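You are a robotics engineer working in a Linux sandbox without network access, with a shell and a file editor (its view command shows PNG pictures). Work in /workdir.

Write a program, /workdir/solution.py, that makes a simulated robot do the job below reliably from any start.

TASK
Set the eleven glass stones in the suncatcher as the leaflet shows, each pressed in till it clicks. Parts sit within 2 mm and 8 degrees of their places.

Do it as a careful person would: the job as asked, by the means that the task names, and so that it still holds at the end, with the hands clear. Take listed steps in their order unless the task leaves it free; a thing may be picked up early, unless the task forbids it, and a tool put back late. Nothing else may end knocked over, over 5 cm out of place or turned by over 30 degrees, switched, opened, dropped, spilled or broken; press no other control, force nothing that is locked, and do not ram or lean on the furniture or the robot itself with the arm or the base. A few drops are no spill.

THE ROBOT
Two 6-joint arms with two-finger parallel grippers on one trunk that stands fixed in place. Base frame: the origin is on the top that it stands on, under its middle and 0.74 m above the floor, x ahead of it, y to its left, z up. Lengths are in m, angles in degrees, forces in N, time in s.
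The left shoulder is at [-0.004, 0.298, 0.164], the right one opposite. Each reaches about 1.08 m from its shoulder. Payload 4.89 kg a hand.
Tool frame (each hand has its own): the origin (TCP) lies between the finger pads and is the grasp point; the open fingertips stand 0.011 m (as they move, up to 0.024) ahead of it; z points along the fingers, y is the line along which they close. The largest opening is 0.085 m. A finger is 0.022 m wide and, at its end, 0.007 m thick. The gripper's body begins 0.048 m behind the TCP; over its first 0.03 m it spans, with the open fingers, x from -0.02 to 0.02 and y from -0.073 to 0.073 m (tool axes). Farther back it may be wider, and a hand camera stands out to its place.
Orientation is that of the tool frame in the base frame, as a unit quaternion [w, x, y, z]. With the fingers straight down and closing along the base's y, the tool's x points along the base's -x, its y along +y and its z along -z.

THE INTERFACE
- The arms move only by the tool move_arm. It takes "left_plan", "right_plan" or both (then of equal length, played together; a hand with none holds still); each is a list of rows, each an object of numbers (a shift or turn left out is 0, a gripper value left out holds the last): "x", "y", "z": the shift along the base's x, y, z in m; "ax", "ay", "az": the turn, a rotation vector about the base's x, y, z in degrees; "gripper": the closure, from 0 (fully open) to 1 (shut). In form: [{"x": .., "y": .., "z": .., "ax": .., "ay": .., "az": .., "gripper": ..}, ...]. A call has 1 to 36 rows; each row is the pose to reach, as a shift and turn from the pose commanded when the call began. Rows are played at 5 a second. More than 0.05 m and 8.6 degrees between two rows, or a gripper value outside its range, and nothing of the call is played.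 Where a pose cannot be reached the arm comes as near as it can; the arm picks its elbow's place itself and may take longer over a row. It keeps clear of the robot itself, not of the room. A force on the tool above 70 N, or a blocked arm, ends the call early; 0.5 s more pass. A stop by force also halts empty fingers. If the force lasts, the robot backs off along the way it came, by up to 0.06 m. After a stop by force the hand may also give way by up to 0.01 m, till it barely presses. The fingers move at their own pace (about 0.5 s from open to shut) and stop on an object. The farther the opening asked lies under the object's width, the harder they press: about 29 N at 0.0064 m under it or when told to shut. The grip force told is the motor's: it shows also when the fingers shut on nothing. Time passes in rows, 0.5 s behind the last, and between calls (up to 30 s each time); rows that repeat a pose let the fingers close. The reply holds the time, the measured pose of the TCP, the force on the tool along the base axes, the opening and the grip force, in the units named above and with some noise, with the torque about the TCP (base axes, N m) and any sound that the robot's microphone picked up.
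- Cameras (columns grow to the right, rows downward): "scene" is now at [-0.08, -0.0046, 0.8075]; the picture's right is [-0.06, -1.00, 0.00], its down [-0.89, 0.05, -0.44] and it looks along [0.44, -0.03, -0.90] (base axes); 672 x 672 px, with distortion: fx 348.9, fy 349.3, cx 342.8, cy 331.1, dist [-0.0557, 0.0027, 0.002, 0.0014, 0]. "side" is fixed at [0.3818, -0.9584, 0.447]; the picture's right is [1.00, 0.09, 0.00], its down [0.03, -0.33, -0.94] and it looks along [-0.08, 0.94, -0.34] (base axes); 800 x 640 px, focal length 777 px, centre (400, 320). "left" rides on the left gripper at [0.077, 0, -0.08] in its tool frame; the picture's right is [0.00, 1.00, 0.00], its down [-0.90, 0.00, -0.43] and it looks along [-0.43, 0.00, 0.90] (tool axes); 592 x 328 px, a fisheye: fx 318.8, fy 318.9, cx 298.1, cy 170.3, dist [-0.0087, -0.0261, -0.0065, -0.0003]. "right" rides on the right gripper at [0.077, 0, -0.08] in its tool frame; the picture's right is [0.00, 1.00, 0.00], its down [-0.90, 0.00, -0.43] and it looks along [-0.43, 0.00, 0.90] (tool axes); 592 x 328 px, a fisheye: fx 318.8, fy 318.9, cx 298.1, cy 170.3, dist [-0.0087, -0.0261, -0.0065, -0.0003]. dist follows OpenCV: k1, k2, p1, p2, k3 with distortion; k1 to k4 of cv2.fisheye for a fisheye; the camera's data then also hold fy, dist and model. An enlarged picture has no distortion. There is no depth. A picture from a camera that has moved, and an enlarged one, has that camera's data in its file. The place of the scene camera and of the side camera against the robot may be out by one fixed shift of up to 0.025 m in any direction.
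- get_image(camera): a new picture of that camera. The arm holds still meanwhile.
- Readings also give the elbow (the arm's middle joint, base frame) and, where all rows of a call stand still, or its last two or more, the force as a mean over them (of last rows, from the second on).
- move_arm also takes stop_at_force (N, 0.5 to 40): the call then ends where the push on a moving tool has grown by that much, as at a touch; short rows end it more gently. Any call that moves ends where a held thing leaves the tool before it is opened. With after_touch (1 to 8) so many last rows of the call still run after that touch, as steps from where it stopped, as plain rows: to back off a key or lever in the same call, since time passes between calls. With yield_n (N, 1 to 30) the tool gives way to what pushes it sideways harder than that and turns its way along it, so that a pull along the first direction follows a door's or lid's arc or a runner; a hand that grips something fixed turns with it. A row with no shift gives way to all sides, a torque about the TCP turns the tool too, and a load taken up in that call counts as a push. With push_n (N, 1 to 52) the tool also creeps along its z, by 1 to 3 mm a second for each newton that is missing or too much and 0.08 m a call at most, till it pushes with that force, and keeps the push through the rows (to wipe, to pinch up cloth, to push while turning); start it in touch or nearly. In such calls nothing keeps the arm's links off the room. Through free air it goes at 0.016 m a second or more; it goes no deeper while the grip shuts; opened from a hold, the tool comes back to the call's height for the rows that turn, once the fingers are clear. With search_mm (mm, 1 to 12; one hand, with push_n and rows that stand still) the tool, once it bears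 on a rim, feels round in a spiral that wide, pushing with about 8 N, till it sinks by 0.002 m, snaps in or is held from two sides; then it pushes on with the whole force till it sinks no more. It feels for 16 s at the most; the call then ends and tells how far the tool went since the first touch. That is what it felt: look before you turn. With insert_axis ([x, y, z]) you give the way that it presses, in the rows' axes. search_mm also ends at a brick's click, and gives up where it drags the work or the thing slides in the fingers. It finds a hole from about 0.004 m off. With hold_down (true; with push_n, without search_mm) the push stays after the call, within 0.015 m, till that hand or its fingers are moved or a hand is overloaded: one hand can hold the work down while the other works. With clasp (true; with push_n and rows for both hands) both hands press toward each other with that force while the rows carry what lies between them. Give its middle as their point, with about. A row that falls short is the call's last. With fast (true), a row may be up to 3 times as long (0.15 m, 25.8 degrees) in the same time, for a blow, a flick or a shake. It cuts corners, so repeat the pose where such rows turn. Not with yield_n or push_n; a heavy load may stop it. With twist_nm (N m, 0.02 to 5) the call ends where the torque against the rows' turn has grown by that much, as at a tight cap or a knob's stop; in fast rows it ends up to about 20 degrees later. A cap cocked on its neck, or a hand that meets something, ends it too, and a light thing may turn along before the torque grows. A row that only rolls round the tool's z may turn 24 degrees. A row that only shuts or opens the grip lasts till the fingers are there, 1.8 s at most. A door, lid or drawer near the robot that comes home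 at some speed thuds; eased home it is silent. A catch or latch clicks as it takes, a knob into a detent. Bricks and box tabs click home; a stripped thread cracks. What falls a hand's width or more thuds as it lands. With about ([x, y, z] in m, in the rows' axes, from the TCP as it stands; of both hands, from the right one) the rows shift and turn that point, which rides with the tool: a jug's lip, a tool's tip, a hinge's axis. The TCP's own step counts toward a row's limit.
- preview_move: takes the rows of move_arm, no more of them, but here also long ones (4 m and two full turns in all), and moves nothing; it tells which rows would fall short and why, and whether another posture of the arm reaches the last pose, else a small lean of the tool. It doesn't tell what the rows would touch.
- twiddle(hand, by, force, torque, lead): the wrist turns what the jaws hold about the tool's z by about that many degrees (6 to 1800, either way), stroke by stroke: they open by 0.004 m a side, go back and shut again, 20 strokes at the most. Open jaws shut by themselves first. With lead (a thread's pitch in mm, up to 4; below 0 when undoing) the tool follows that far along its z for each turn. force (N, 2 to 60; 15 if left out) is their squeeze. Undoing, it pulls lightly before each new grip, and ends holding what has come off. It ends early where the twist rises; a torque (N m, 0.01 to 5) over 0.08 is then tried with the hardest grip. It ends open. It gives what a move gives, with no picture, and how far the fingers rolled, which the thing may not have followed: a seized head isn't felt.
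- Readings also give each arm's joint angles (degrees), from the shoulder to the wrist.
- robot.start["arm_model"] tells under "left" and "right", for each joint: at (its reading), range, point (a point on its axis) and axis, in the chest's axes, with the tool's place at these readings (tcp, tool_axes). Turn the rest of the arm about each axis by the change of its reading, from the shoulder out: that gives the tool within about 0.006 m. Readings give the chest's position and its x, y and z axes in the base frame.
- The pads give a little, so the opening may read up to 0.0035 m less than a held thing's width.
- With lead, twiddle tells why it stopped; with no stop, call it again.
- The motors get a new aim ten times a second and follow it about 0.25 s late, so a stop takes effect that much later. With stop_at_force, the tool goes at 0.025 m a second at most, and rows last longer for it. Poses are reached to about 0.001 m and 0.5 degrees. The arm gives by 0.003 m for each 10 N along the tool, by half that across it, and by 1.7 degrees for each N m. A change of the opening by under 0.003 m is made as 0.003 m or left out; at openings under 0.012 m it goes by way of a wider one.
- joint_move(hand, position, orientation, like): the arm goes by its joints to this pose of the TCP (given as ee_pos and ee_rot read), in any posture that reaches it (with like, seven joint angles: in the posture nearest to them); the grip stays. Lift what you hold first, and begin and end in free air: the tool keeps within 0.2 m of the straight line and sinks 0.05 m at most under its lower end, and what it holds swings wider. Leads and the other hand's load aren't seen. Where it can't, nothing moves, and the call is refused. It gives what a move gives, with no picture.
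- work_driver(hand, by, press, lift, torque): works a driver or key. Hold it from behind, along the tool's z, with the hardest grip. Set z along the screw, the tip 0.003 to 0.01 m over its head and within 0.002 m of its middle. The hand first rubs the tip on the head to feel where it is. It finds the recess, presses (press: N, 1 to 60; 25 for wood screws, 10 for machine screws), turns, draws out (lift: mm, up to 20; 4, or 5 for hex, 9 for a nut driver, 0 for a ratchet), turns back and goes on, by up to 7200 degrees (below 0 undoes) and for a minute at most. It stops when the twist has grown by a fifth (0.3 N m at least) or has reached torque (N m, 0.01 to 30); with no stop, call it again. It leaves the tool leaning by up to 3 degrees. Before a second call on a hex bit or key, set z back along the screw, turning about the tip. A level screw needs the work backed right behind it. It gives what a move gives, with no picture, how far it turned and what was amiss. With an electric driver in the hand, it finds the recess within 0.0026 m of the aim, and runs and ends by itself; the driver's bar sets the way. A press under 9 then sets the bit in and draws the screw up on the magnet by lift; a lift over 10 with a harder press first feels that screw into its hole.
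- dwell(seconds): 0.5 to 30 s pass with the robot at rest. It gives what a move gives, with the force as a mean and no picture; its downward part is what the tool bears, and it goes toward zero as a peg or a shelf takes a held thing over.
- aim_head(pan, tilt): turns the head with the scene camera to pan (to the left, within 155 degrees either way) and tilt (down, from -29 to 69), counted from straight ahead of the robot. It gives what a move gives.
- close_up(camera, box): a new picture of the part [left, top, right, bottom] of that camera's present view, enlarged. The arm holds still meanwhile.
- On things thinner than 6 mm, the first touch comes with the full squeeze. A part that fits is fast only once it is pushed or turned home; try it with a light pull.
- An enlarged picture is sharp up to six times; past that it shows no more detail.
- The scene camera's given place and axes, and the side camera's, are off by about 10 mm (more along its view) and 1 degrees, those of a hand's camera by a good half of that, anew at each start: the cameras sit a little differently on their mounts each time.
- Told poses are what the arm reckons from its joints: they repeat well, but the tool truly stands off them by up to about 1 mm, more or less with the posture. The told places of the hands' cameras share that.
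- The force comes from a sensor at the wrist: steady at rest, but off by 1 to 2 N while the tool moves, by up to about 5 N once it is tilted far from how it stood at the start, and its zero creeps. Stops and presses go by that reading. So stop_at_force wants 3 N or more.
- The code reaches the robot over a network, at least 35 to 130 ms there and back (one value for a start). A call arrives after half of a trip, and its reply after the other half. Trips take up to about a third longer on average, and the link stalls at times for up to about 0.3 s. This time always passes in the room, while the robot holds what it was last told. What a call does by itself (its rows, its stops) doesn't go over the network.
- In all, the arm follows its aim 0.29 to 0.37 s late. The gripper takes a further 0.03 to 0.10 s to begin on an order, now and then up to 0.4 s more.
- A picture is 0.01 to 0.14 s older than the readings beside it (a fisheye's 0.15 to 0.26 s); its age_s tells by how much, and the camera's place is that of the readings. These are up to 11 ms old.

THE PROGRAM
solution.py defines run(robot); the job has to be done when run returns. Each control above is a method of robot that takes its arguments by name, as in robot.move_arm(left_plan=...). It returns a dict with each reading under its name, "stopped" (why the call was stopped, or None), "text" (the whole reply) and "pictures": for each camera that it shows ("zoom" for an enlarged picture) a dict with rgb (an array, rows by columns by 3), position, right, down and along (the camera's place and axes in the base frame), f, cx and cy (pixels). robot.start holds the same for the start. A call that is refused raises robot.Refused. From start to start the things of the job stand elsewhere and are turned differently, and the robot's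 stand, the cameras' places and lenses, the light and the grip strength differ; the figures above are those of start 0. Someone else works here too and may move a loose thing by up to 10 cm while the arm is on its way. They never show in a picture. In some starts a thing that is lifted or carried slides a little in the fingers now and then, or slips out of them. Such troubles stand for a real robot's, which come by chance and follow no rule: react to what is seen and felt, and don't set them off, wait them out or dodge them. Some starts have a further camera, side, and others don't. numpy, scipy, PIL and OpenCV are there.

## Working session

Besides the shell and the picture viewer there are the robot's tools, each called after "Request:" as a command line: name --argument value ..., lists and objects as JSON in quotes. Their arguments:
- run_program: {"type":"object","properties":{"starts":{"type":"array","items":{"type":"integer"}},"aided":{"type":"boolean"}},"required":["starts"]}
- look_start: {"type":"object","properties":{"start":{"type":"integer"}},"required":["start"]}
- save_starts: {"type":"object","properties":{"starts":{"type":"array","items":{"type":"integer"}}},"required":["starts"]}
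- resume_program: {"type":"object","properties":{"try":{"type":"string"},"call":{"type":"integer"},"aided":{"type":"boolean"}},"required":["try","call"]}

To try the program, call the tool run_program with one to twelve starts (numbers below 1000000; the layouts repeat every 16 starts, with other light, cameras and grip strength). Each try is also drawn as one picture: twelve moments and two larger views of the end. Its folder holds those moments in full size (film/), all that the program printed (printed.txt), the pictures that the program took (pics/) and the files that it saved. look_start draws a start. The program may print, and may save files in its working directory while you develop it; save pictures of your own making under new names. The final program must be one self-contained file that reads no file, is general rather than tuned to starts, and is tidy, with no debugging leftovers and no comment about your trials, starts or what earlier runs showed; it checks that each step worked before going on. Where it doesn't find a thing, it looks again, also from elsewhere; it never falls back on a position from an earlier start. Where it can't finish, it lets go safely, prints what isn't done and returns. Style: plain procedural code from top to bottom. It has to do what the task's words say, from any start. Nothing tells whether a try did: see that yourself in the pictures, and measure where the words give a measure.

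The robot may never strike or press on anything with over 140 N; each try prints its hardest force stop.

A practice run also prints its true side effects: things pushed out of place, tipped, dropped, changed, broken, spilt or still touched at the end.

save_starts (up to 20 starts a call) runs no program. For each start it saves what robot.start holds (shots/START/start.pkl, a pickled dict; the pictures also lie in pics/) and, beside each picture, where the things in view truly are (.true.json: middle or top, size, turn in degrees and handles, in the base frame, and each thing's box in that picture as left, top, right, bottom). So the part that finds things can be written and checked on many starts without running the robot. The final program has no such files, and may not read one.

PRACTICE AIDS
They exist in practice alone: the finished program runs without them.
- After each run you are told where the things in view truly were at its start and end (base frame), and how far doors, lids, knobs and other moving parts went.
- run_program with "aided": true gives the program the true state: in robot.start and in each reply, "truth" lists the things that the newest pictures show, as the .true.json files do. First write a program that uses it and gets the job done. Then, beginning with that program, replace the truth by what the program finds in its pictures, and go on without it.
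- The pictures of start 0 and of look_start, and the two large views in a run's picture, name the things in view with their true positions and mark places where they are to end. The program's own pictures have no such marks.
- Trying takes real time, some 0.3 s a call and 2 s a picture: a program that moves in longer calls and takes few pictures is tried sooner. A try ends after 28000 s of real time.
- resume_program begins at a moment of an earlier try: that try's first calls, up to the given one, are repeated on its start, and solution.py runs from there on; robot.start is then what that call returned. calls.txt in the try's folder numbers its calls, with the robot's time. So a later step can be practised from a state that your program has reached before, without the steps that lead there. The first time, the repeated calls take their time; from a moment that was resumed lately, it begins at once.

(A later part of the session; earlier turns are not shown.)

```bash
cd /workdir && cat src/60_moves.py src/70_look.py
```

```text
# ---------------------------------------------------------------- moving

def measured(hand="left"):
    w, x, y, z = job.reading[hand + "_ee_rot"]
    return np.array(job.reading[hand + "_ee_pos"]), Rotation.from_quat([x, y, z, w]).as_matrix()


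def rows_for(poses, hand):
    start, rows, last = job.aim[hand], [], np.zeros(3)
    for position, rot in poses:
        short = rotvec(rot @ start[1].T)
        last = min(short, short - 360 * unit(short), key=lambda vector: np.linalg.norm(vector - last))
        rows.append(dict(zip(("x", "y", "z", "ax", "ay", "az"), np.r_[position - start[0], last].tolist())))
    return rows


def take_in(reply):
    """Keep a reply's readings. A stone snaps as it goes home and pops if it comes loose."""
    job.reading = reply
    heard = " ".join(line for line in reply["text"].splitlines() if line.startswith("heard"))
    job.snapped |= "snap" in heard
    if "pop" in heard:
        job.popped_near = measured()[0]


def play(poses, hand="left", **options):
    """Move through the poses. Tells whether the move was stopped on the way."""
    for first in range(0, len(poses), 36):
        part = poses[first:first + 36]
        take_in(job.robot.move_arm(**{hand + "_plan": rows_for(part, hand)}, **options))
        stopped = job.reading["stopped"]
        job.aim[hand] = measured(hand) if stopped else part[-1]
        if job.held and job.reading["left_grip_width"] < job.held.width - 0.004:
            job.held = None
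            raise Setback("the stone slipped out of the fingers")
        if stopped:
            return True
    return False


def arrived(hand="left"):
    (position, rot), (aim, aim_rot) = measured(hand), job.aim[hand]
    if np.linalg.norm(position - aim) < 0.004 and np.linalg.norm(rotvec(rot @ aim_rot.T)) < 3:
        return True
    job.aim[hand] = position, rot
    return False


def follow(poses, hand="left"):
    """Move through free air and come to rest."""
    if play(poses + poses[-1:] * 2, hand) or not arrived(hand):
        raise Setback(f"the {hand} hand did not get to where it was sent")


def glide(by, step=0.01):
    """A straight move from where the hand is."""
    follow(between(job.aim["left"], shifted(job.aim["left"], by), step))


def feel(by, force, step=0.004):
    """A straight move that ends at a touch. Tells whether there was one."""
    poses = between(job.aim["left"], shifted(job.aim["left"], by), step)
    return play(poses + poses[-1:], stop_at_force=force)


def can_go(*goals):
    """Whether there is a way to the first pose and the robot can go on from there to the others."""
    poses = route(goals[0])
    if poses is None:
        return False
    poses = poses[:-1:len(poses) // 25 + 1] + list(goals)
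    return "fall short" not in job.robot.preview_move(left_plan=rows_for(poses, "left"))["text"]


def travel(goal):
    poses = route(goal)
    if poses is None:
        raise Setback("no free way for the hand")
    follow(poses)


def settle(goal):
    """Take out the small error with which the arm stops."""
    position, rot = measured()
    aim, aim_rot = job.aim["left"]
    follow([(aim + goal[0] - position, goal[1] @ rot.T @ aim_rot)])


def set_opening(opening):
    job.opening = min(opening, MAX_OPENING)
    take_in(job.robot.move_arm(left_plan=[{"gripper": 1 - job.opening / MAX_OPENING}]))


def whole_view():
    view = make_view(job.robot.get_image(camera="left")["pictures"]["left"])
    job.told_offsets.append(view.told[0] - place(measured(), CAMERA_AT))
    job.told_offset = np.mean(job.told_offsets[:10], axis=0)
    job.lens = view
    return view


def close_view(point, radius):
    """An enlarged picture of what lies within this radius of the point."""
    position, rot = compose(measured(), (CAMERA_AT, CAMERA_AXES))
    camera = position + rot @ job.mount[:3] / 1000, rot @ from_rotvec(job.mount[3:])
    middle = np.clip(to_pixels(job.lens, camera, point), 20, job.lens.size - 20)
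    half = job.lens.f * radius / np.linalg.norm(point - camera[0])
    box = np.r_[np.maximum(middle - half, 0), np.minimum(middle + half, job.lens.size)]
    return make_view(job.robot.close_up(camera="left", box=[int(v) for v in box])["pictures"]["zoom"])


def clear_the_hands():
    """Lift both hands above everything, and swing the right arm out of the left one's way."""
    for hand in ("left", "right"):
        start = job.aim[hand]
        follow([shifted(start, UP * (SAFE_HEIGHT - start[0][2]) * share / 5) for share in range(1, 6)], hand)
    poses, (position, rot) = [], job.aim["right"]
    for bearing, radius in ((-20, 0.4), (-50, 0.4), (-80, 0.4), (-110, 0.42), (-145, 0.55)):
        goal = np.r_[SHOULDER[:2] * [1, -1], SAFE_HEIGHT] + turn(UP, bearing) @ [radius, 0, 0]
        change = rotvec(hand_down(bearing) @ rot.T)
        count = int(max(np.linalg.norm(goal - position) / 0.04, np.linalg.norm(change) / 8)) + 1
        poses += [(position + (goal - position) * k / count, from_rotvec(change * k / count) @ rot)
                  for k in range(1, count + 1)]
        position, rot = poses[-1]
    follow(poses, "right")
    job.hands_cleared = True


# ---------------------------------------------------------------- looking

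def sweep():
    """Whole pictures along the table from high up, each time from another side."""
    x, yaw, ys = SWEEPS[job.sweeps % len(SWEEPS)]
    job.sweeps += 1
    if job.aim["left"][0][2] < SAFE_HEIGHT - 0.03:
        travel((np.array([x, 0.0, SAFE_HEIGHT]), hand_down(yaw)))
    views = []
    for y in ys:
        follow(between(job.aim["left"], (np.array([x, y, SAFE_HEIGHT - 0.02]), hand_down(yaw)), 0.04))
        views.append(whole_view())
    return views


def frame_views(middle, stances):
    """Close views of the frame, each from as low as there is room for."""
    views = []
    for yaw, height, lean in stances:
        for more in (0, 0.03, 0.06, 0.1):
            pose = np.r_[middle[:2], height + more], hand_down(yaw, lean)
            if intrusion(pose, obstacles(), job.opening, 0.008) < -0.02 and can_go(pose):
                travel(pose)
                views.append(close_view(np.r_[middle[:2], 0], 0.1))
                break
    if not views:
        raise Setback("no room to look at the frame")
    return views


def first_survey():
    """Find the board, the leaflet and the frame, calibrate the camera and list the stones."""
    job.frame, job.mount = None, np.zeros(6)
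    views = sweep()
    if min(find_board_and_leaflet(views)) < 0.25:
        raise Setback("the board or the leaflet was not seen")
    map_ground(views)
    score, frame = spot_frame(views, table_cells(), (-0.01, 0, 0.01), np.arange(0, 72, 3))
    if score < 0.35:
        raise Setback("the frame was not seen")
    stances = [(-90, 0.3, 0), (-90, 0.13, 0), (-170, 0.11, 0), (-80, 0.09, -22), (10, 0.11, 0), (-30, 0.06, 0)]
    close = frame_views(frame / 1000, stances)
    frame, share = calibrate(close, frame)
    if len(close) < 5 or share < FRAME_SEEN:
        raise Setback("the camera could not be calibrated on the frame")
    job.frame = frame
    find_board_and_leaflet(views)
    map_ground(views)
    job.stones = spot_stones(views)


def survey():
    """Look the table over again: the frame or the stones may have been moved."""
    views = sweep()
    last_board, last_leaflet = job.board, job.leaflet
    if min(find_board_and_leaflet(views)) < 0.35:
        job.board, job.leaflet = last_board, last_leaflet
    map_ground(views)
    _, frame = spot_frame(views, table_cells(), (0,), job.frame[3] + np.arange(-36, 36, 3))
    job.stones = spot_stones(views + [check_frame(frame)])


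def check_frame(frame):
    """Look at the frame from close by, note its pose and which stones are in it. Gives the picture."""
    views = frame_views(frame / 1000, [(-60, 0.13, 0)])
    cells = grid(frame[:2] / 1000 - 0.11, (111, 111), 0.002)
    _, frame = spot_frame(views, cells, (0,), frame[3] + np.arange(-20, 21, 2))
    frame, share = fit_frame(views, fit_frame(views, frame)[0])
    if share < FRAME_SEEN:
        raise Setback("the frame was not seen where it should be")
    job.frame = frame
    job.filled = job.filled - seen_empty(views[0])
    return views[0]


def neighbours(kind, without=None):
    """The places of the other stones of this colour."""
    return ([stone.at for stone in job.stones if stone.kind == kind and stone is not without]
            + [pose[0] for name, pose in set_stones() if name == kind])


def look_at(stone):
    """A close view of a loose stone and the planes that touch it."""
    view = close_view(stone.at, 0.036)
    planes = tangent_planes(view, stone.kind, stone.at, neighbours(stone.kind, stone))
    if planes is None:
        raise Setback(f"the {stone.kind} stone is not where it was seen")
    return view, planes


def examine(stone):
    """Look at a loose stone aslant from two sides. Gives its pose and the planes that touch it."""
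    heights, options = obstacles(without=stone), []
    foot = stone.at + np.c_[circle(12) * STONE_AXES[stone.kind][1], np.full(12, 0.002 - STONE_MIDDLE)]
    for yaw in range(-180, 180, 15):
        for offset in ([-0.045, 0, 0.058], [-0.02, 0, 0.075], [-0.05, 0, 0.11]):
            pose = stone.at - hand_down(yaw) @ offset, hand_down(yaw)
            if intrusion(pose, heights, job.opening, 0.008) < -0.012:
                sight = foot + np.linspace(0, 1, 80)[:, None, None] * (place(pose, CAMERA_AT) - foot)
                barred = (height_at(heights, sight.reshape(-1, 3)) > sight[..., 2].ravel()).reshape(80, -1)
                cost = 3 * barred.any(axis=0).mean() + 10 * offset[2] + 0.3 * job.dice.random() * job.setbacks
                options.append((cost, yaw, pose))
                break
    looks, yaws = [], []
    while len(looks) < 2:
        if not options:
            raise Setback(f"no room to look at the {stone.kind} stone")
        now = yaw_and_tilt(job.aim["left"])[0]
        options.sort(key=lambda option: option[0] + abs(yaw_and_tilt(option[2])[0] - now) / 400
                     + sum(3 * np.cos(np.radians(option[1] - yaw)) ** 2 for yaw in yaws))
        _, yaw, pose = options.pop(0)
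        if can_go(pose):
            travel(pose)
            looks.append(look_at(stone))
            yaws.append(yaw)
    views, planes = zip(*looks)
    planes = np.vstack(planes)
    pose, misfit = lying_pose(stone.kind, views, planes, stone.at)
    if misfit > STONE_MISFIT[stone.kind]:
        raise Setback(f"what lies there does not look like the {stone.kind} stone")
    stone.at = pose[0]
    return pose, planes


def check_held(view):
    """Measure anew how the stone sits in the fingers."""
    held, hand = job.held, hand_pose(view)
    planes = tangent_planes(view, held.kind, place(hand, held.pose[0]), neighbours(held.kind))
    if planes is None:
        return False
    planes = np.c_[planes[:, :3] @ hand[1], planes[:, 3] - planes[:, :3] @ hand[0]]
    fits = [fit_stone(held.kind, planes, held.pose[0][None], held.pose[1][None], np.diag(stiffness))
            for stiffness in ([3, 10, 6, 20, 20, 20],  # it sits as it did,
                              [1, 10, 0.02, 2, 0.05, 0.1],  # has slid toward the fingertips,
                              [0.02, 10, 0.02, 2, 0.03, 0.1])]  # or has slid some other way
    least = min(misfits[0] for _, _, misfits in fits)
    if least > STONE_MISFIT[held.kind]:
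        return False
    held.pose = next((positions[0], rots[0]) for positions, rots, misfits in fits if misfits[0] < least + 0.07)
    return True


def look_at_held():
    return check_held(close_view(place(measured(), job.held.pose[0]), 0.03))
```

```bash
cd /workdir && cat src/80_handle.py src/90_main.py; cat mk.sh dev/wrap.py tmp/common.py
```

```text
# ---------------------------------------------------------------- handling a stone

def pad_corners(width):
    return np.array([[x, 0, tip_ahead(width)] for x in (-FINGER_HALF, FINGER_HALF)])


def tips_above_back(held):
    """How far the fingertips stay above the plane of the stone's back."""
    return place(invert(held.pose), pad_corners(held.width))[:, 2].min() + STONE_MIDDLE


def ready_to_set(held):
    """Whether the stone can go into a setting as it is held."""
    across = held.kind != "oval" or abs(held.pose[1][1, 1]) > 0.9
    return across and angle_between(held.pose[1][:, 2], -UP) < 14 and tips_above_back(held) > 0.0028


def set_down_options(held):
    """For each lean of the hand: how bad it is to put the stone down so, and the TCP's height.

    Dome up is best; from nearly so the stone rights itself. Else it is laid on its side,
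    from where one more turn does it. The fingertips may reach the table before the stone.
    """
    leans = np.radians(LEANS)
    up = np.c_[-np.sin(leans), np.zeros(len(leans)), -np.cos(leans)]
    tilts = np.degrees(np.arccos(np.clip(up @ held.pose[1][:, 2], -1, 1)))
    stone_low = (place(held.pose, stone_corners(held.kind)) @ up.T).min(axis=0)
    low = np.minimum(stone_low, (pad_corners(held.width) @ up.T).min(axis=0))
    costs = np.interp(tilts, [0, 10, 22, 35, 60, 80, 90, 100, 115, 160, 180],
                      [0, 0.1, 0.4, 1.6, 2.4, 1.7, 1.5, 1.9, 4, 3.4, 3])
    if held.width < 2 * STONE_AXES[held.kind][0]:  # an oval held across would come to stand on its end
        costs += 2 * ((tilts > 35) & (tilts < 160))
    return costs + np.interp(stone_low - low, [0, 0.003, 0.006], [0, 0.25, 2]) + np.abs(LEANS) / 250, -low


def grasp_options(kind, pose):
    """Ways to hold a stone that lies so, each with its cost, best first."""
    rot, (a, b) = pose[1], STONE_AXES[kind]
    level = np.cross(rot[2], UP)
    first = np.degrees(np.arctan2(level[1], level[0])) if kind != "oval" else 0
    wall = np.outer(np.linspace(0.0005, WALL_TOP, 20) - STONE_MIDDLE, UP)
    options = []
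    for spin in first + np.arange(0, 360, 90 if kind == "oval" else 22.5):
        width = 2 * (a if spin % 180 == 90 else b)
        for pitch in range(-180, 180, 5):
            hand = turn(UP, spin + (90 if kind != "oval" else 0)) @ hand_down(0, pitch)
            lean = angle_between(rot @ hand[:, 2], -UP)
            if lean > max(LEANS) + 6:
                continue
            straight = pitch == 0 and (kind != "oval" or width == 2 * b)
            if not straight and abs((rot @ hand)[2, 1]) > 0.3:
                continue
            depths = (0.003, 0.002) if straight else np.arange(-0.002, 0.0075, 0.0015)
            for depth in depths:
                for aside in (0, -0.003, 0.003, -0.006, 0.006):
                    held = SimpleNamespace(kind=kind, width=width,
                                           pose=(np.array([aside, 0, tip_ahead(width) - depth]), hand.T))
                    points = place(held.pose, wall)
                    touch = np.mean((np.abs(points[:, 0]) < FINGER_HALF - 0.001) & (points[:, 2] < tip_ahead(width)))
                    if touch < 0.35:
                        continue
                    cost = 0 if straight else 2 + set_down_options(held)[0].min()
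                    options.append((cost + 1.5 * max(0.7 - touch, 0) + 30 * abs(aside) + lean / 200, held))
    return sorted(options, key=lambda option: option[0])


def plan_grasp(stone, pose):
    """The best grasp that there is room for: how it holds the stone, and the opening to come with."""
    heights, now = obstacles(without=stone), yaw_and_tilt(job.aim["left"])[0]
    found = []
    for cost, held in grasp_options(stone.kind, pose):
        if len(found) >= 12 and cost > sorted(item[0] for item in found)[11]:
            break
        hand = compose(pose, invert(held.pose))
        for more, slack, margin in ((0, 0.009, 0.004), (0.3, 0.007, 0.0015), (0.9, 0.004, 0.0)):
            if intrusion(hand, heights, held.width + slack, margin) < -0.0005:
                more += abs(yaw_and_tilt(hand)[0] - now) / 1000 + 0.15 * job.dice.random() * job.setbacks
                found.append((cost + more, held, held.width + slack))
                break
    for _, held, opening in sorted(found, key=lambda item: item[0])[:12]:
        hand = compose(pose, invert(held.pose))
        if can_go(shifted(hand, -APPROACH * hand[1][:, 2]), hand):
            return held, opening
    raise Setback(f"no room to take the {stone.kind} stone")


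def grasp(stone, pose, planes):
    """Go to the stone, make sure that it is still there, and close the fingers on it."""
    set_opening(2 * STONE_AXES[stone.kind][0] + 0.02)
    held, opening = plan_grasp(stone, pose)
    hand = compose(pose, invert(held.pose))
    travel(shifted(hand, -APPROACH * hand[1][:, 2]))
    positions, _, misfits = fit_stone(stone.kind, np.vstack([planes, look_at(stone)[1]]),
                                      pose[0][None], pose[1][None], np.diag([0, 0, 0, 5, 5, 5]))
    if misfits[0] > STONE_MISFIT[stone.kind] or np.linalg.norm(positions[0] - pose[0]) > 0.002:
        raise Setback(f"the {stone.kind} stone has moved")
    pose = positions[0], pose[1]
    hand = compose(pose, invert(held.pose))
    set_opening(opening)
    settle(shifted(hand, -APPROACH * hand[1][:, 2]))
    if feel(APPROACH * hand[1][:, 2], 5) and np.linalg.norm(measured()[0] - hand[0]) > 0.0012:
        glide(-APPROACH * hand[1][:, 2])
        raise Setback(f"the fingers met something beside the {stone.kind} stone")
    middle = place(invert(measured()), pose[0])
    held.pose = middle * [1, 0, 1], held.pose[1]
    set_opening(0)
    if abs(job.reading["left_grip_width"] - held.width) > 0.003:
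        set_opening(opening)
        glide(-APPROACH * hand[1][:, 2])
        raise Setback(f"the fingers did not close on the {stone.kind} stone as they should")
    job.held, job.opening = held, held.width


def release():
    """Open a little and draw the fingers back."""
    width, job.held = job.held.width, None
    set_opening(width + 0.007)
    glide(-APPROACH * job.aim["left"][1][:, 2])


def note_loose(kind, at):
    footprint = at[:2] + circle(12) * STONE_AXES[kind][0]
    job.stones.append(SimpleNamespace(kind=kind, at=at, footprint=footprint))


def forget(stone):
    job.stones = [other for other in job.stones if other is not stone]


def pick_up(stone, pose, planes):
    """Take the stone and lift it. Tells whether it was seen to sit in the fingers."""
    grasp(stone, pose, planes)
    forget(stone)
    glide(0.035 * UP, 0.005)
    return look_at_held()


def free_spots(heights):
    """Level places with room all round, the roomiest first."""
    coarse = heights[::2, ::2]
    uneven = cv2.morphologyEx(coarse, cv2.MORPH_GRADIENT, disc(1)) > 0
    level = cv2.distanceTransform(np.uint8(~uneven & (coarse < BOARD[2] + 0.001)), cv2.DIST_L2, 5) * 2 * CELL
    open_air = cv2.distanceTransform(np.uint8(coarse < 0.06), cv2.DIST_L2, 5) * 2 * CELL
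    points = np.dstack([table_cells(), coarse])
    reach = np.linalg.norm(points[..., :2] - SHOULDER[:2], axis=-1)
    usable = ((level > 0.022) & (points[..., 0] > 0.12) & (np.abs(points[..., 1]) < 0.32)
              & (np.abs(reach - 0.55) < 0.2))
    merit = (np.minimum(level, 0.06) * 2 + np.minimum(open_air, 0.2) - 0.3 * np.abs(reach - 0.55)
             - 0.1 * np.linalg.norm(points - job.aim["left"][0], axis=-1))
    keep = np.s_[::8, ::8]
    return points[keep][usable[keep]][np.argsort(-merit[keep][usable[keep]])]


def put_down():
    """Put the held stone on a free spot, turned as far toward dome up as the hand can lean."""
    held, heights = job.held, obstacles()
    costs, lifts = set_down_options(held)
    now, found = yaw_and_tilt(job.aim["left"])[0], []
    for rank, spot in enumerate(free_spots(heights)[:25]):
        for k in np.argsort(costs)[:4]:
            for yaw in range(-180, 180, 30):
                rot = hand_down(yaw, LEANS[k])
                hand = spot - rot @ held.pose[0] * [1, 1, 0] + lifts[k] * UP, rot
                if intrusion(shifted(hand, 0.005 * UP), heights, held.width + 0.007, 0.003) < 0:
                    found.append((costs[k] + rank / 100 + abs(yaw_and_tilt(hand)[0] - now) / 2000, hand))
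    for _, hand in sorted(found, key=lambda item: item[0])[:20]:
        if can_go(shifted(hand, 0.02 * UP), hand):
            break
    else:
        raise Setback("no free spot to put the stone down")
    travel(shifted(hand, 0.02 * UP))
    if feel(-0.024 * UP, 4, 0.002):
        glide(0.0007 * UP)
    at = place(measured(), held.pose[0])
    note_loose(held.kind, np.r_[at[:2], height_at(job.ground, at[None])[0] + STONE_MIDDLE])
    release()

# ---------------------------------------------------------------- setting a stone

def hand_over_setting(index, spin):
    """The hand's pose that puts the held stone into the setting, turned by spin."""
    seat = seat_pose(index)
    return compose((seat[0], turn(UP, spin) @ seat[1]), invert(job.held.pose))


def choose_spin(index):
    heights, now, found = obstacles(), yaw_and_tilt(job.aim["left"])[0], []
    for spin in range(0, 360, 180 if job.held.kind == "oval" else 15):
        hand = shifted(hand_over_setting(index, spin), 0.003 * UP)
        for cost, margin in ((0, 0.004), (1, 0.0015), (2, 0.0)):
            if intrusion(hand, heights, job.held.width + 0.007, margin) < 0:
                inward = unit((job.frame[:3] / 1000 - hand[0]) * [1, 1, 0]) @ hand[1][:, 0] if index else 0
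                found.append((cost + abs(yaw_and_tilt(hand)[0] - now) / 400 - 0.3 * inward, spin))
                break
    for _, spin in sorted(found)[:8]:
        hand = hand_over_setting(index, spin)
        if can_go(shifted(hand, HOVER * UP), hand):
            return spin
    raise Setback("no room for the hand at the setting")


def back_height():
    """How high the held stone's back is above its seat."""
    return place(measured(), place(job.held.pose, -STONE_MIDDLE * UP))[2] - SEAT - job.frame[2] / 1000


def set_held_stone(index):
    """Line the stone up over its setting by sight and press it in. Tells whether it snapped.

    If it didn't, it is left as the last of the loose stones: in the setting or on the table.
    """
    spin = choose_spin(index)
    job.snapped = False
    for attempt in range(3):
        travel(shifted(hand_over_setting(index, spin), HOVER * UP))
        view = close_view(place(measured(), job.held.pose[0]) - 0.02 * UP, 0.07)
        frame, share = fit_frame([view], job.frame)
        if share < FRAME_SEEN:
            raise Setback("the frame is not where it was")
        job.frame = frame
        if not check_held(view) and attempt:
            travel(shifted(hand_over_setting(index, spin), 0.12 * UP))
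            look_at_held()
        if not ready_to_set(job.held):
            break
        hand = hand_over_setting(index, spin)
        travel(shifted(hand, (HOVER - 0.005) * UP))
        if feel(shifted(hand, 0.008 * UP)[0] - job.aim["left"][0], 6):
            raise Setback("something lies in the setting")
        settle(shifted(hand, 0.007 * UP))
        feel(-0.022 * UP, PRESS, 0.002)
        if job.snapped or abs(back_height()) < 0.0016:
            release()
            if not job.snapped:
                note_loose(SETTINGS[index][0], seat_pose(index)[0])
            return job.snapped
        glide(0.012 * UP)
    put_down()
    return False


def press_from_above(pose):
    """Press a stone that stands in its setting home with the shut fingertips."""
    top = pose[0] + (STONE_TOP - STONE_MIDDLE) * UP
    set_opening(0)
    travel((top + (tip_ahead(0) + 0.015) * UP, hand_down(yaw_and_tilt(job.aim["left"])[0])))
    job.snapped = False
    feel(-0.033 * UP, FIRM_PRESS, 0.0015)
    above_seat = measured()[0][2] - tip_ahead(0) - STONE_TOP - SEAT
    glide(0.03 * UP)
    if not job.snapped and abs(above_seat) > 0.0016:
        raise Setback("the stone did not snap in")


def press_popped_stone():
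    """Press the set stones again, beginning where the pop was heard, till one snaps."""
    near, job.popped_near = job.popped_near, None
    for _, pose in sorted(set_stones(), key=lambda item: np.linalg.norm(item[1][0] - near)):
        press_from_above(pose)
        if job.snapped:
            return


def next_stone(kind):
    """A stone that lies on the frame, else the loose one of this kind that has the most room.

    After setbacks chance has a say too.
    """
    def merit(stone):
        gaps = [np.linalg.norm(other.at - stone.at) for other in job.stones if other is not stone]
        return (min(gaps + [0.06]) + 0.15 * on_frame(stone.at) - 0.06 * (stone.at[0] < 0.06)
                + 0.1 * job.dice.random() * job.setbacks)

    stones = [stone for stone in job.stones if stone.kind == kind or on_frame(stone.at)]
    if not stones:
        raise Setback(f"no loose {kind} stone was seen")
    return max(stones, key=merit)


def fill(index):
    """Bring a stone into this setting, turning it dome up first where that is needed.

    A stone that lies on the frame comes first: it is pressed home, set or put aside.
    """
    kind = SETTINGS[index][0]
    stone = next_stone(kind)
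    for rounds in range(6):
        set_opening(0.07)
        pose, planes = examine(stone)
        under = setting_under(stone.kind, pose)
        if under is not None and job.setbacks < 3:
            press_from_above(pose)
            forget(stone)
            job.filled = job.filled | {under}
            return
        seen = pick_up(stone, pose, planes)
        if stone.kind != kind:
            put_down()
            return
        if not ready_to_set(job.held) or (not seen and rounds < 2):
            put_down()
        elif set_held_stone(index):
            job.filled = job.filled | {index}
            return
        stone = job.stones[-1]
    raise Setback(f"the {kind} stone could not be brought into its setting")


# ---------------------------------------------------------------- moving the frame

def in_reach(shift, margin):
    """Whether the arm could fold far enough for all open settings if the frame were shifted so."""
    hands = [(seat_pose(index)[0] + shift + 0.02 * UP, FINGERS_DOWN) for index in empty_settings()]
    return min(arm_posture(hand)[2] for hand in hands) > SPAN[0] + margin


def slide_frame(shift):
    """Take the frame by the rim of an oval setting and slide it over the table."""
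    heights, now = obstacles(), yaw_and_tilt(job.aim["left"])[0]
    width = 2 * (STONE_AXES["oval"][1] + BEZEL_WALL)
    set_opening(width + 0.004)
    hands = []
    for index in range(1, 6):
        position, rot = seat_pose(index)
        position = np.r_[position[:2], tip_ahead(width) + 0.002] + 0.004 * rot[:, 0]
        hands += [(position, rot @ hand_down(yaw)) for yaw in (0, 180)]
    hands = [hand for hand in hands if intrusion(shifted(hand, 0.006 * UP), heights, job.opening, -0.001) < 0
             and intrusion(shifted(hand, shift), job.ground, job.opening, 0.004) < 0]
    hands.sort(key=lambda hand: abs(yaw_and_tilt(hand)[0] - now) + 200 * job.dice.random() * job.setbacks)
    hand = next((hand for hand in hands if can_go(shifted(hand, APPROACH * UP), hand, shifted(hand, shift))), None)
    if hand is None:
        raise Setback("no room to take hold of the frame")
    travel(shifted(hand, APPROACH * UP))
    settle(shifted(hand, APPROACH * UP))
    blocked = feel(-APPROACH * UP, 5)
    if not blocked:
        set_opening(0)
        blocked = abs(job.reading["left_grip_width"] - width) > 0.003 or feel(shift, 12)
        set_opening(width + 0.004)
    glide(APPROACH * UP)
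    if blocked:
        raise Setback("the frame could not be slid")
    before = job.frame
    check_frame(before + np.r_[shift * 1000, 0])
    job.slid += (job.frame - before)[:3] * [0.001, 0.001, 0]


def bring_within_reach():
    """If the frame lies too near the arm's foot, slide it the least way over free table."""
    if in_reach(0, 0):
        return
    heights = obstacles(with_frame=False)
    rim = np.c_[circle(200) * (RING + 0.02), np.zeros(200)]
    shifts = []
    for way in np.c_[circle(36), np.zeros(36)]:
        ahead = job.frame[:3] / 1000 + rim[rim @ way > 0]
        for distance in np.arange(0.015, 0.17, 0.005):
            if height_at(heights, ahead + way * distance).max() > 0:
                break
            if in_reach(way * distance, 0.006):
                shifts.append((distance + 0.03 * job.dice.random() * job.setbacks, way * distance))
                break
    if not shifts:
        raise Setback("no room to bring the frame within reach")
    slide_frame(min(shifts, key=lambda item: item[0])[1])


# ---------------------------------------------------------------- the whole job

def next_step():
    """Do the next thing that is to be done. Tells whether the job is finished."""
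    if job.popped_near is not None:
        press_popped_stone()
    elif empty_settings():
        bring_within_reach()
        fill(empty_settings()[0])
    elif np.linalg.norm(job.slid) > 0.04:
        slide_frame(-job.slid)
    else:
        set_opening(MAX_OPENING)
        check_frame(job.frame)
        if empty_settings():
            raise Setback("a setting is empty")
        return True
    return False


def recover():
    """After a setback: get clear, put down what is held and look the table over."""
    if not job.hands_cleared:
        clear_the_hands()
    if job.aim["left"][0][2] < 0.07:
        glide(0.03 * UP)
    if job.held:
        put_down()
    set_opening(0.05)
    if job.frame is None:
        first_survey()
    else:
        survey()


def leave():
    """End with empty hands, clear of everything."""
    try:
        if job.held:
            put_down()
    except (Setback, job.robot.Refused):
        if job.held:
            feel(-0.15 * UP, 4)
            release()
    position, rot = job.aim["left"]
    play(between((position, rot), (np.r_[position[:2], max(position[2], 0.2)], rot), 0.03))


def run(robot):
    vars(job).clear()
    vars(job).update(robot=robot, reading=robot.start, hands_cleared=False, opening=MAX_OPENING, held=None,
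                     snapped=False, popped_near=None, frame=None, slid=np.zeros(3), filled=set(), stones=[],
                     told_offsets=[], told_offset=np.zeros(3), sweeps=0, setbacks=0, dice=np.random.default_rng(0))
    job.aim = {hand: measured(hand) for hand in ("left", "right")}
    finished, unsure = False, True
    for _ in range(80):
        try:
            if unsure:
                recover()
                unsure = False
            finished = next_step()
            job.setbacks = 0
        except (Setback, robot.Refused, ValueError, cv2.error) as setback:  # the last two: a fit that failed
            print(f"Setback: {setback}.")
            job.setbacks, unsure = job.setbacks + 1, True
        if finished or job.setbacks >= 10:
            break
    leave()
    empty = [SETTINGS[index][0] for index in empty_settings()]
    if finished:
        print("All eleven stones are set.")
    else:
        print("Not done: " + (f"still to set: {', '.join(empty)}." if empty else "the last check did not pass."))
#!/bin/bash
cd /workdir
if [ "$1" = final ]; then cat src/*.py > solution.py; else cat src/*.py dev/wrap.py $1 > solution.py; fi
python3 -m py_compile solution.py && wc -l solution.py


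# ======================================================= development wrapper (not in the final file)
import pickle as _pk, time as _tm, traceback as _tb
np.set_printoptions(precision=2, suppress=True, linewidth=220)
_LOG = []; _OUT = open('trace.txt', 'w'); _N = [0]; _TRUTH = [None]; _PIC = [None]
def _p(*a):
    print('[%d]' % _N[0], *a, file=_OUT); _OUT.flush()
class _Spy:
    def __init__(s, r): s.r = r; s.start = r.start; s.Refused = r.Refused
    def __getattr__(s, n):
        def f(**k):
            _N[0] += 1
            if _N[0] > 1100: raise SystemError('too many calls')
            r = getattr(s.r, n)(**k)
            if r.get('truth'): _TRUTH[0] = r['truth']
            if n == 'preview_move' and 'fall short' in r['text']: _p('   preview:', r['text'][:150])
            if n == 'move_arm':
                h = [l for l in r['text'].splitlines() if l.startswith('heard')]
                if r['stopped'] or h: _p('   stopped:', str(r['stopped'])[:110], h, 'F', r['left_ft_force'], 'w', r['left_grip_width'], 'pos', np.array(r['left_ee_pos']) * 1000)
            return r
        return f
def _pose(p): return '%s tilt %.1f yaw %.1f' % (p[0] * 1000, angle_between(p[1][:, 2], UP), np.degrees(np.arctan2(p[1][1, 0], p[1][0, 0])))
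def _held(h): return '%s pitch %.1f rx %.1f tips %.1f w %.1f' % (h.pose[0] * 1000, np.degrees(np.arctan2(h.pose[1][0, 2], -h.pose[1][2, 2])), np.degrees(h.pose[1][1, 2]), tips_above_back(h) * 1000, job.reading['left_grip_width'] * 1000)
def _true(p):
    t = [x for x in (_TRUTH[0] or []) if 'stone' in x['name']]
    if not t: return None
    return min(t, key=lambda x: np.linalg.norm(np.array(x['centre']) - p))
def _ts(p):
    t = _true(p); return '' if t is None else '| true err %s tilt %s yaw %s' % ((p - t['centre']) * 1000, t['tilt'], t['yaw'])
def _th(v):
    h = hand_pose(v); t = _true(place(h, job.held.pose[0]))
    return '' if t is None else 'inhand %s' % (place(invert(h), np.array(t['centre'])) * 1000).round(1)
def _wrap(name, after=None, before=None):
    f = globals()[name]
    def g(*a, **k):
        if before: before(*a, **k)
        try: r = f(*a, **k)
        except Exception as e:
            if name in ('next_step', 'recover'): _p('SETBACK', e, [(f.name, f.lineno) for f in _tb.extract_tb(e.__traceback__) if f.name != 'g'][-4:])
            raise
        if after: after(r, *a, **k)
        return r
    globals()[name] = g
def _mv(r, picture):
    r.n = _N[0]
    _LOG.append(dict(n=_N[0], pic={k: v for k, v in picture.items() if k != 'rgb'}, truth=_TRUTH[0], hand=measured(), mount=getattr(job, 'mount', None), off=job.told_offset, frame=job.frame, filled=job.filled,
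                     held=job.held and (job.held.kind, job.held.pose, job.held.width), stones=[(s.kind, s.at) for s in job.stones]))
_wrap('make_view', _mv)
_wrap('next_step'); _wrap('recover')
_wrap('first_survey', lambda r: _p('mount', job.mount, 'frame', job.frame, 'stones', len(job.stones)))
_wrap('survey', lambda r: _p('survey frame', job.frame, 'stones', [(s.kind[0], (s.at[:2] * 1000).round().astype(int).tolist()) for s in job.stones]))
_wrap('lying_pose', lambda r, k, vs, pl, near: _p('LOOK', k, _pose(r[0]), 'ev %.2f' % facet_evidence(vs, k, r[0]), 'low %.1f' % (place(r[0], stone_corners(k))[:, 2].min() * 1000), 'n', len(pl), 'misfit %.2f' % r[1], _ts(r[0][0])))
_wrap('plan_grasp', lambda r, s, p: _p('  plan', _held(r[0]), 'open %.0f' % (r[1] * 1000), 'yaw,tilt', yaw_and_tilt(compose(p, invert(r[0].pose))).round()))
_wrap('grasp', lambda r, *a: _p('  grasp', _held(job.held)))
_MF = []
_wrap('fit_stone', lambda r, k, pl, *a: _MF.append((len(pl), round(float(r[2][0]), 2))))
_wrap('check_held', lambda r, v: _p('  held ', _held(job.held), r, _MF, _ts(place(hand_pose(v), job.held.pose[0])), _th(v)), lambda v: _MF.clear())
_wrap('fit_frame', lambda r, v, f, with_mount=False: with_mount or _p('  frame moved', r[0] - f, 'share %.2f' % r[1]))
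_wrap('back_height', lambda r: _p('  back %.2f' % (r * 1000)))
_wrap('settle', lambda r, g: _p('  settle err', (measured()[0] - g[0]) * 1000, rotvec(measured()[1] @ g[1].T)))
_wrap('put_down', lambda r: _p('  put down', job.stones[-1].at * 1000, yaw_and_tilt(job.aim['left']).round()))
_wrap('release', before=lambda: _p('  release at', _pose(compose(measured(), job.held.pose))))
_wrap('check_frame', lambda r, f: _p('  check frame', job.frame, sorted(job.filled)))
_wrap('slide_frame', lambda r, s: _p('  slid', job.slid * 1000), before=lambda s: _p('SLIDE', s * 1000))
_wrap('fill', before=lambda i: _p('FILL', i, 't', job.reading['t']))
_wrap('press_from_above', before=lambda *a: _p('  PRESS FROM ABOVE'))
_run = run
def run(robot):
    import io, contextlib
    buf = io.StringIO()
    try:
        with contextlib.redirect_stdout(buf): _run(_Spy(robot))
    finally:
        _pk.dump(_LOG, open('log.pkl', 'wb'))
        print('\n'.join(l for l in buf.getvalue().splitlines() if not l.startswith('Set stone')))
import glob,pickle,sys,time,types,numpy as np,cv2
np.set_printoptions(precision=3,suppress=True,linewidth=200)
M=types.ModuleType('sol'); exec(compile(''.join(open(f).read() for f in sorted(glob.glob('/workdir/src/*.py'))),'/workdir/tmp/all.py','exec'),M.__dict__)
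open('/workdir/tmp/all.py','w').write(''.join(open(f).read() for f in sorted(glob.glob('/workdir/src/*.py'))))
globals().update({k:v for k,v in M.__dict__.items() if not k.startswith('__')})
STARTS=(1,2,3,4,6,7,9,11,12,14)
def load(s):
    L=pickle.load(open(f'/workdir/runs/006_start{s}/log.pkl','rb'))
    job.mount=np.zeros(6); job.told_offset=np.mean([l['pic']['position']-l['tp']-l['tR']@CAMERA_AT for l in L],0)
    return L
def note_filled(f): job.filled=set(f)
KN={'large round stone':'large','oval stone':'oval','small round stone':'small'}
def runlog(d):
    L=pickle.load(open(glob.glob(f'/workdir/runs/{d}/log.pkl')[0],'rb'))
    fs=sorted([f for f in glob.glob(f'/workdir/runs/{d}/pics/*.png') if not f.split('/')[-1].startswith('000')],key=lambda f:int(f.split('/')[-1].split('_')[0]))
    for l,f in zip(L[::-1],fs[::-1]): l['file']=f
    return {l['n']:l for l in L}
def runview(d,l):
    f=l['file']
    job.mount,job.told_offset,job.frame=l['mount'],l['off'],l['frame']; note_filled(l['filled'])
    job.held=l['held'] and types.SimpleNamespace(kind=l['held'][0],pose=l['held'][1],width=l['held'][2])
    job.stones=[types.SimpleNamespace(kind=k,at=a) for k,a in l['stones']]
    rgb=cv2.imread(f)[...,::-1].copy(); v=make_view(dict(l['pic'],rgb=rgb)); v.rgb=rgb; return v
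```

```bash
cd /workdir && ./mk.sh && ls runs/018_start111/ runs/018_start111/pics | head -50; cat runs/018_start111/pics/010_left.json
```

```text
1601 solution.py
runs/018_start111/:
calls.txt
film
film.png
pics
printed.txt
solution.py

runs/018_start111/pics:
000_left.json
000_left.png
000_right.json
000_right.png
000_scene.json
000_scene.png
000_side.json
000_side.png
007_left.json
007_left.png
010_left.json
010_left.png
012_left.json
012_left.png
015_left.json
015_left.png
017_left.json
017_left.png
021_zoom.json
021_zoom.png
024_zoom.json
024_zoom.png
028_zoom.json
028_zoom.png
031_zoom.json
031_zoom.png
035_zoom.json
035_zoom.png
038_zoom.json
038_zoom.png
045_left.json
045_left.png
047_left.json
047_left.png
049_left.json
049_left.png
052_left.json
052_left.png
054_left.json
054_left.png
058_zoom.json
{"position": [0.3013, 0.1771, 0.4], "right": [1.0, -0.0017, -0.0011], "down": [-0.001, -0.9023, 0.4311], "along": [-0.0018, -0.431, -0.9023], "f": 318.8, "cx": 298.1, "cy": 170.3, "fy": 318.9, "dist": [-0.0087, -0.0261, -0.0065, -0.0003], "model": "fisheye", "age_s": 0.195}
```

Request:
run_program --starts '[109,111]' --aided true

```text
start 109: the program crashed; ended at 1601 s after 1100 calls; force stops 0; side effects: sun petal5 is still touched; picture: runs/019_start109/film.png
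truly, at the start (base frame, m): suncatcher frame middle [0.286, 0.179, 0.003], turned 8.0 degrees; large round stone middle [0.283, -0.125, 0.016], turned 177.0 degrees; oval stone middle [0.404, -0.16, 0.008], turned 79.0 degrees; oval stone middle [0.307, -0.181, 0.016], turned 50.0 degrees; oval stone middle [0.273, -0.254, 0.016], turned 118.0 degrees; oval stone middle [0.352, -0.04, 0.016], turned -13.0 degrees; oval stone middle [0.223, -0.189, 0.016], turned -177.0 degrees; small round stone middle [0.251, -0.06, 0.016], turned -142.0 degrees; small round stone middle [0.358, -0.152, 0.016], turned 96.0 degrees; small round stone middle [0.393, -0.085, 0.008], turned -119.0 degrees; small round stone middle [0.215, -0.246, 0.016], turned 16.0 degrees; small round stone middle [0.157, -0.041, 0.008], turned -95.0 degrees; leaflet middle [0.519, 0.115, 0.133], turned -90.0 degrees; window handle middle [0.679, -0.193, 0.587], turned to 0.0 degrees (shut 0.0, open 90.0); teal t-shirt middle [0.33, -0.387, 0.032], its own corners (two of the hem, then the upper outer ends) [[0.335, -0.466, 0.001], [0.326, -0.394, 0.001], [0.428, -0.337, 0.001], [0.253, -0.442, 0.001]], the middle of its top edge [0.352, -0.303, 0.005], 20% lying open
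truly, at the end (base frame, m): suncatcher frame middle [0.301, 0.189, 0.003], turned 15.0 degrees; large round stone middle [0.303, 0.181, 0.011], turned -168.0 degrees; oval stone middle [0.404, -0.16, 0.008], turned 79.0 degrees; oval stone middle [0.307, -0.181, 0.016], turned 50.0 degrees; oval stone middle [0.273, -0.254, 0.016], turned 118.0 degrees; oval stone middle [0.254, -0.126, 0.016], turned 30.0 degrees; oval stone middle [0.252, 0.051, 0.043], turned 32.0 degrees; small round stone middle [0.251, -0.06, 0.016], turned -142.0 degrees; small round stone middle [0.358, -0.152, 0.016], turned 96.0 degrees; small round stone middle [0.393, -0.085, 0.008], turned -119.0 degrees; small round stone middle [0.215, -0.246, 0.016], turned 16.0 degrees; small round stone middle [0.157, -0.041, 0.008], turned -95.0 degrees; white bead board middle [0.269, -0.14, 0.004], turned -90.0 degrees; leaflet middle [0.519, 0.115, 0.133], turned -90.0 degrees; teal t-shirt middle [0.33, -0.387, 0.032], its own corners (two of the hem, then the upper outer ends) [[0.335, -0.466, 0.001], [0.326, -0.394, 0.001], [0.428, -0.337, 0.001], [0.253, -0.442, 0.001]], the middle of its top edge [0.352, -0.303, 0.005], 20% lying open
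truly, parts that move: window handle turns from 0 (shut) to 90 (open) degrees: 0 at the start, 0 to 0 on the way, 0 at the end
Setback: the oval stone could not be brought into its setting.
Setback: the oval stone could not be brought into its setting.
Setback: the oval stone could not be brought into its setting.
Setback: the oval stone could not be brought into its setting.
Traceback (most recent call last):
  File "solution.py", line 1598, in run
    with contextlib.redirect_stdout(buf): _run(_Spy(robot))
                                          ~~~~^^^^^^^^^^^^^
  File "solution.py", line 1513, in run
    finished = next_step()
  File "solution.py", line 1563, in g
    try: r = f(*a, **k)
             ~^^^^^^^^^
  File "solution.py", line 1461, in next_step
    fill(empty_settings()[0])
    ~~~~^^^^^^^^^^^^^^^^^^^^^
  File "solution.py", line 1563, in g
    try: r = f(*a, **k)
             ~^^^^^^^^^
  File "solution.py", line 1381, in fill
    seen = pick_up(stone, pose, planes)
  File "solution.py", line 1220, in pick_up
    return look_at_held()
  File "solution.py", line 1084, in look_at_held
    return check_held(close_view(place(measured(), job.held.pose[0]), 0.03))
                      ~~~~~~~~~~^^^^^^^^^^^^^^^^^^^^^^^^^^^^^^^^^^^^^^^^^^^
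  File "solution.py", line 921, in close_view
    return make_view(job.robot.close_up(camera="left", box=[int(v) for v in box])["pictures"]["zoom"])
                     ~~~~~~~~~~~~~~~~~~^^^^^^^^^^^^^^^^^^^^^^^^^^^^^^^^^^^^^^^^^^
  File "solution.py", line 1539, in f
    if _N[0] > 1100: raise SystemError('too many calls')
                     ^^^^^^^^^^^^^^^^^^^^^^^^^^^^^^^^^^^
SystemError: too many calls

start 111: the program ran to its end; ended at 267 s after 179 calls; force stops 0; side effects: none; picture: runs/019_start111/film.png
truly, at the start (base frame, m): suncatcher frame middle [0.376, 0.164, 0.003], turned -154.0 degrees; large round stone middle [0.357, -0.099, 0.016], turned -173.0 degrees; oval stone middle [0.256, -0.14, 0.008], turned -169.0 degrees; oval stone middle [0.256, -0.059, 0.008], turned -106.0 degrees; oval stone middle [0.342, -0.169, 0.016], turned -24.0 degrees; oval stone middle [0.432, -0.1, 0.016], turned -107.0 degrees; oval stone middle [0.285, -0.236, 0.016], turned 70.0 degrees; small round stone middle [0.477, -0.156, 0.008], turned -77.0 degrees; small round stone middle [0.414, -0.16, 0.016], turned -84.0 degrees; small round stone middle [0.38, -0.248, 0.016], turned 34.0 degrees; small round stone middle [0.478, -0.256, 0.008], turned 55.0 degrees; small round stone middle [0.325, -0.057, 0.016], turned 55.0 degrees; leaflet middle [0.626, 0.127, 0.133], turned -89.0 degrees; teal t-shirt middle [0.43, -0.387, 0.032], its own corners (two of the hem, then the upper outer ends) [[0.434, -0.466, 0.001], [0.426, -0.394, 0.001], [0.528, -0.338, 0.001], [0.353, -0.442, 0.001]], the middle of its top edge [0.452, -0.303, 0.005], 20% lying open; window handle middle [0.779, -0.194, 0.587], turned to 0.0 degrees (shut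 0.0, open 90.0)
truly, at the end (base frame, m): suncatcher frame middle [0.376, 0.164, 0.003], turned -154.0 degrees; large round stone middle [0.357, -0.099, 0.016], turned -173.0 degrees; oval stone middle [0.256, -0.14, 0.008], turned -169.0 degrees; oval stone middle [0.256, -0.059, 0.008], turned -106.0 degrees; oval stone middle [0.342, -0.169, 0.016], turned -24.0 degrees; oval stone middle [0.432, -0.1, 0.016], turned -107.0 degrees; oval stone middle [0.285, -0.236, 0.016], turned 70.0 degrees; small round stone middle [0.477, -0.156, 0.008], turned -77.0 degrees; small round stone middle [0.414, -0.16, 0.016], turned -84.0 degrees; small round stone middle [0.38, -0.248, 0.016], turned 34.0 degrees; small round stone middle [0.478, -0.256, 0.008], turned 55.0 degrees; small round stone middle [0.325, -0.057, 0.016], turned 55.0 degrees; leaflet middle [0.626, 0.127, 0.133], turned -89.0 degrees; white bead board middle [0.369, -0.14, 0.004], turned -90.0 degrees
truly, parts that move: window handle turns from 0 (shut) to 90 (open) degrees: 0 at the start, 0 to 0 on the way, 0 at the end
Setback: no room to look at the large stone.
Setback: no room to look at the large stone.
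Setback: no room to look at the large stone.
Setback: no room to look at the large stone.
Setback: no room to look at the large stone.
Setback: no room to look at the large stone.
Setback: no room to look at the large stone.
Setback: no room to look at the large stone.
Setback: no room to look at the large stone.
Setback: no room to look at the large stone.
Not done: still to set: large, oval, oval, oval, oval, oval, small, small, small, small, small.
```

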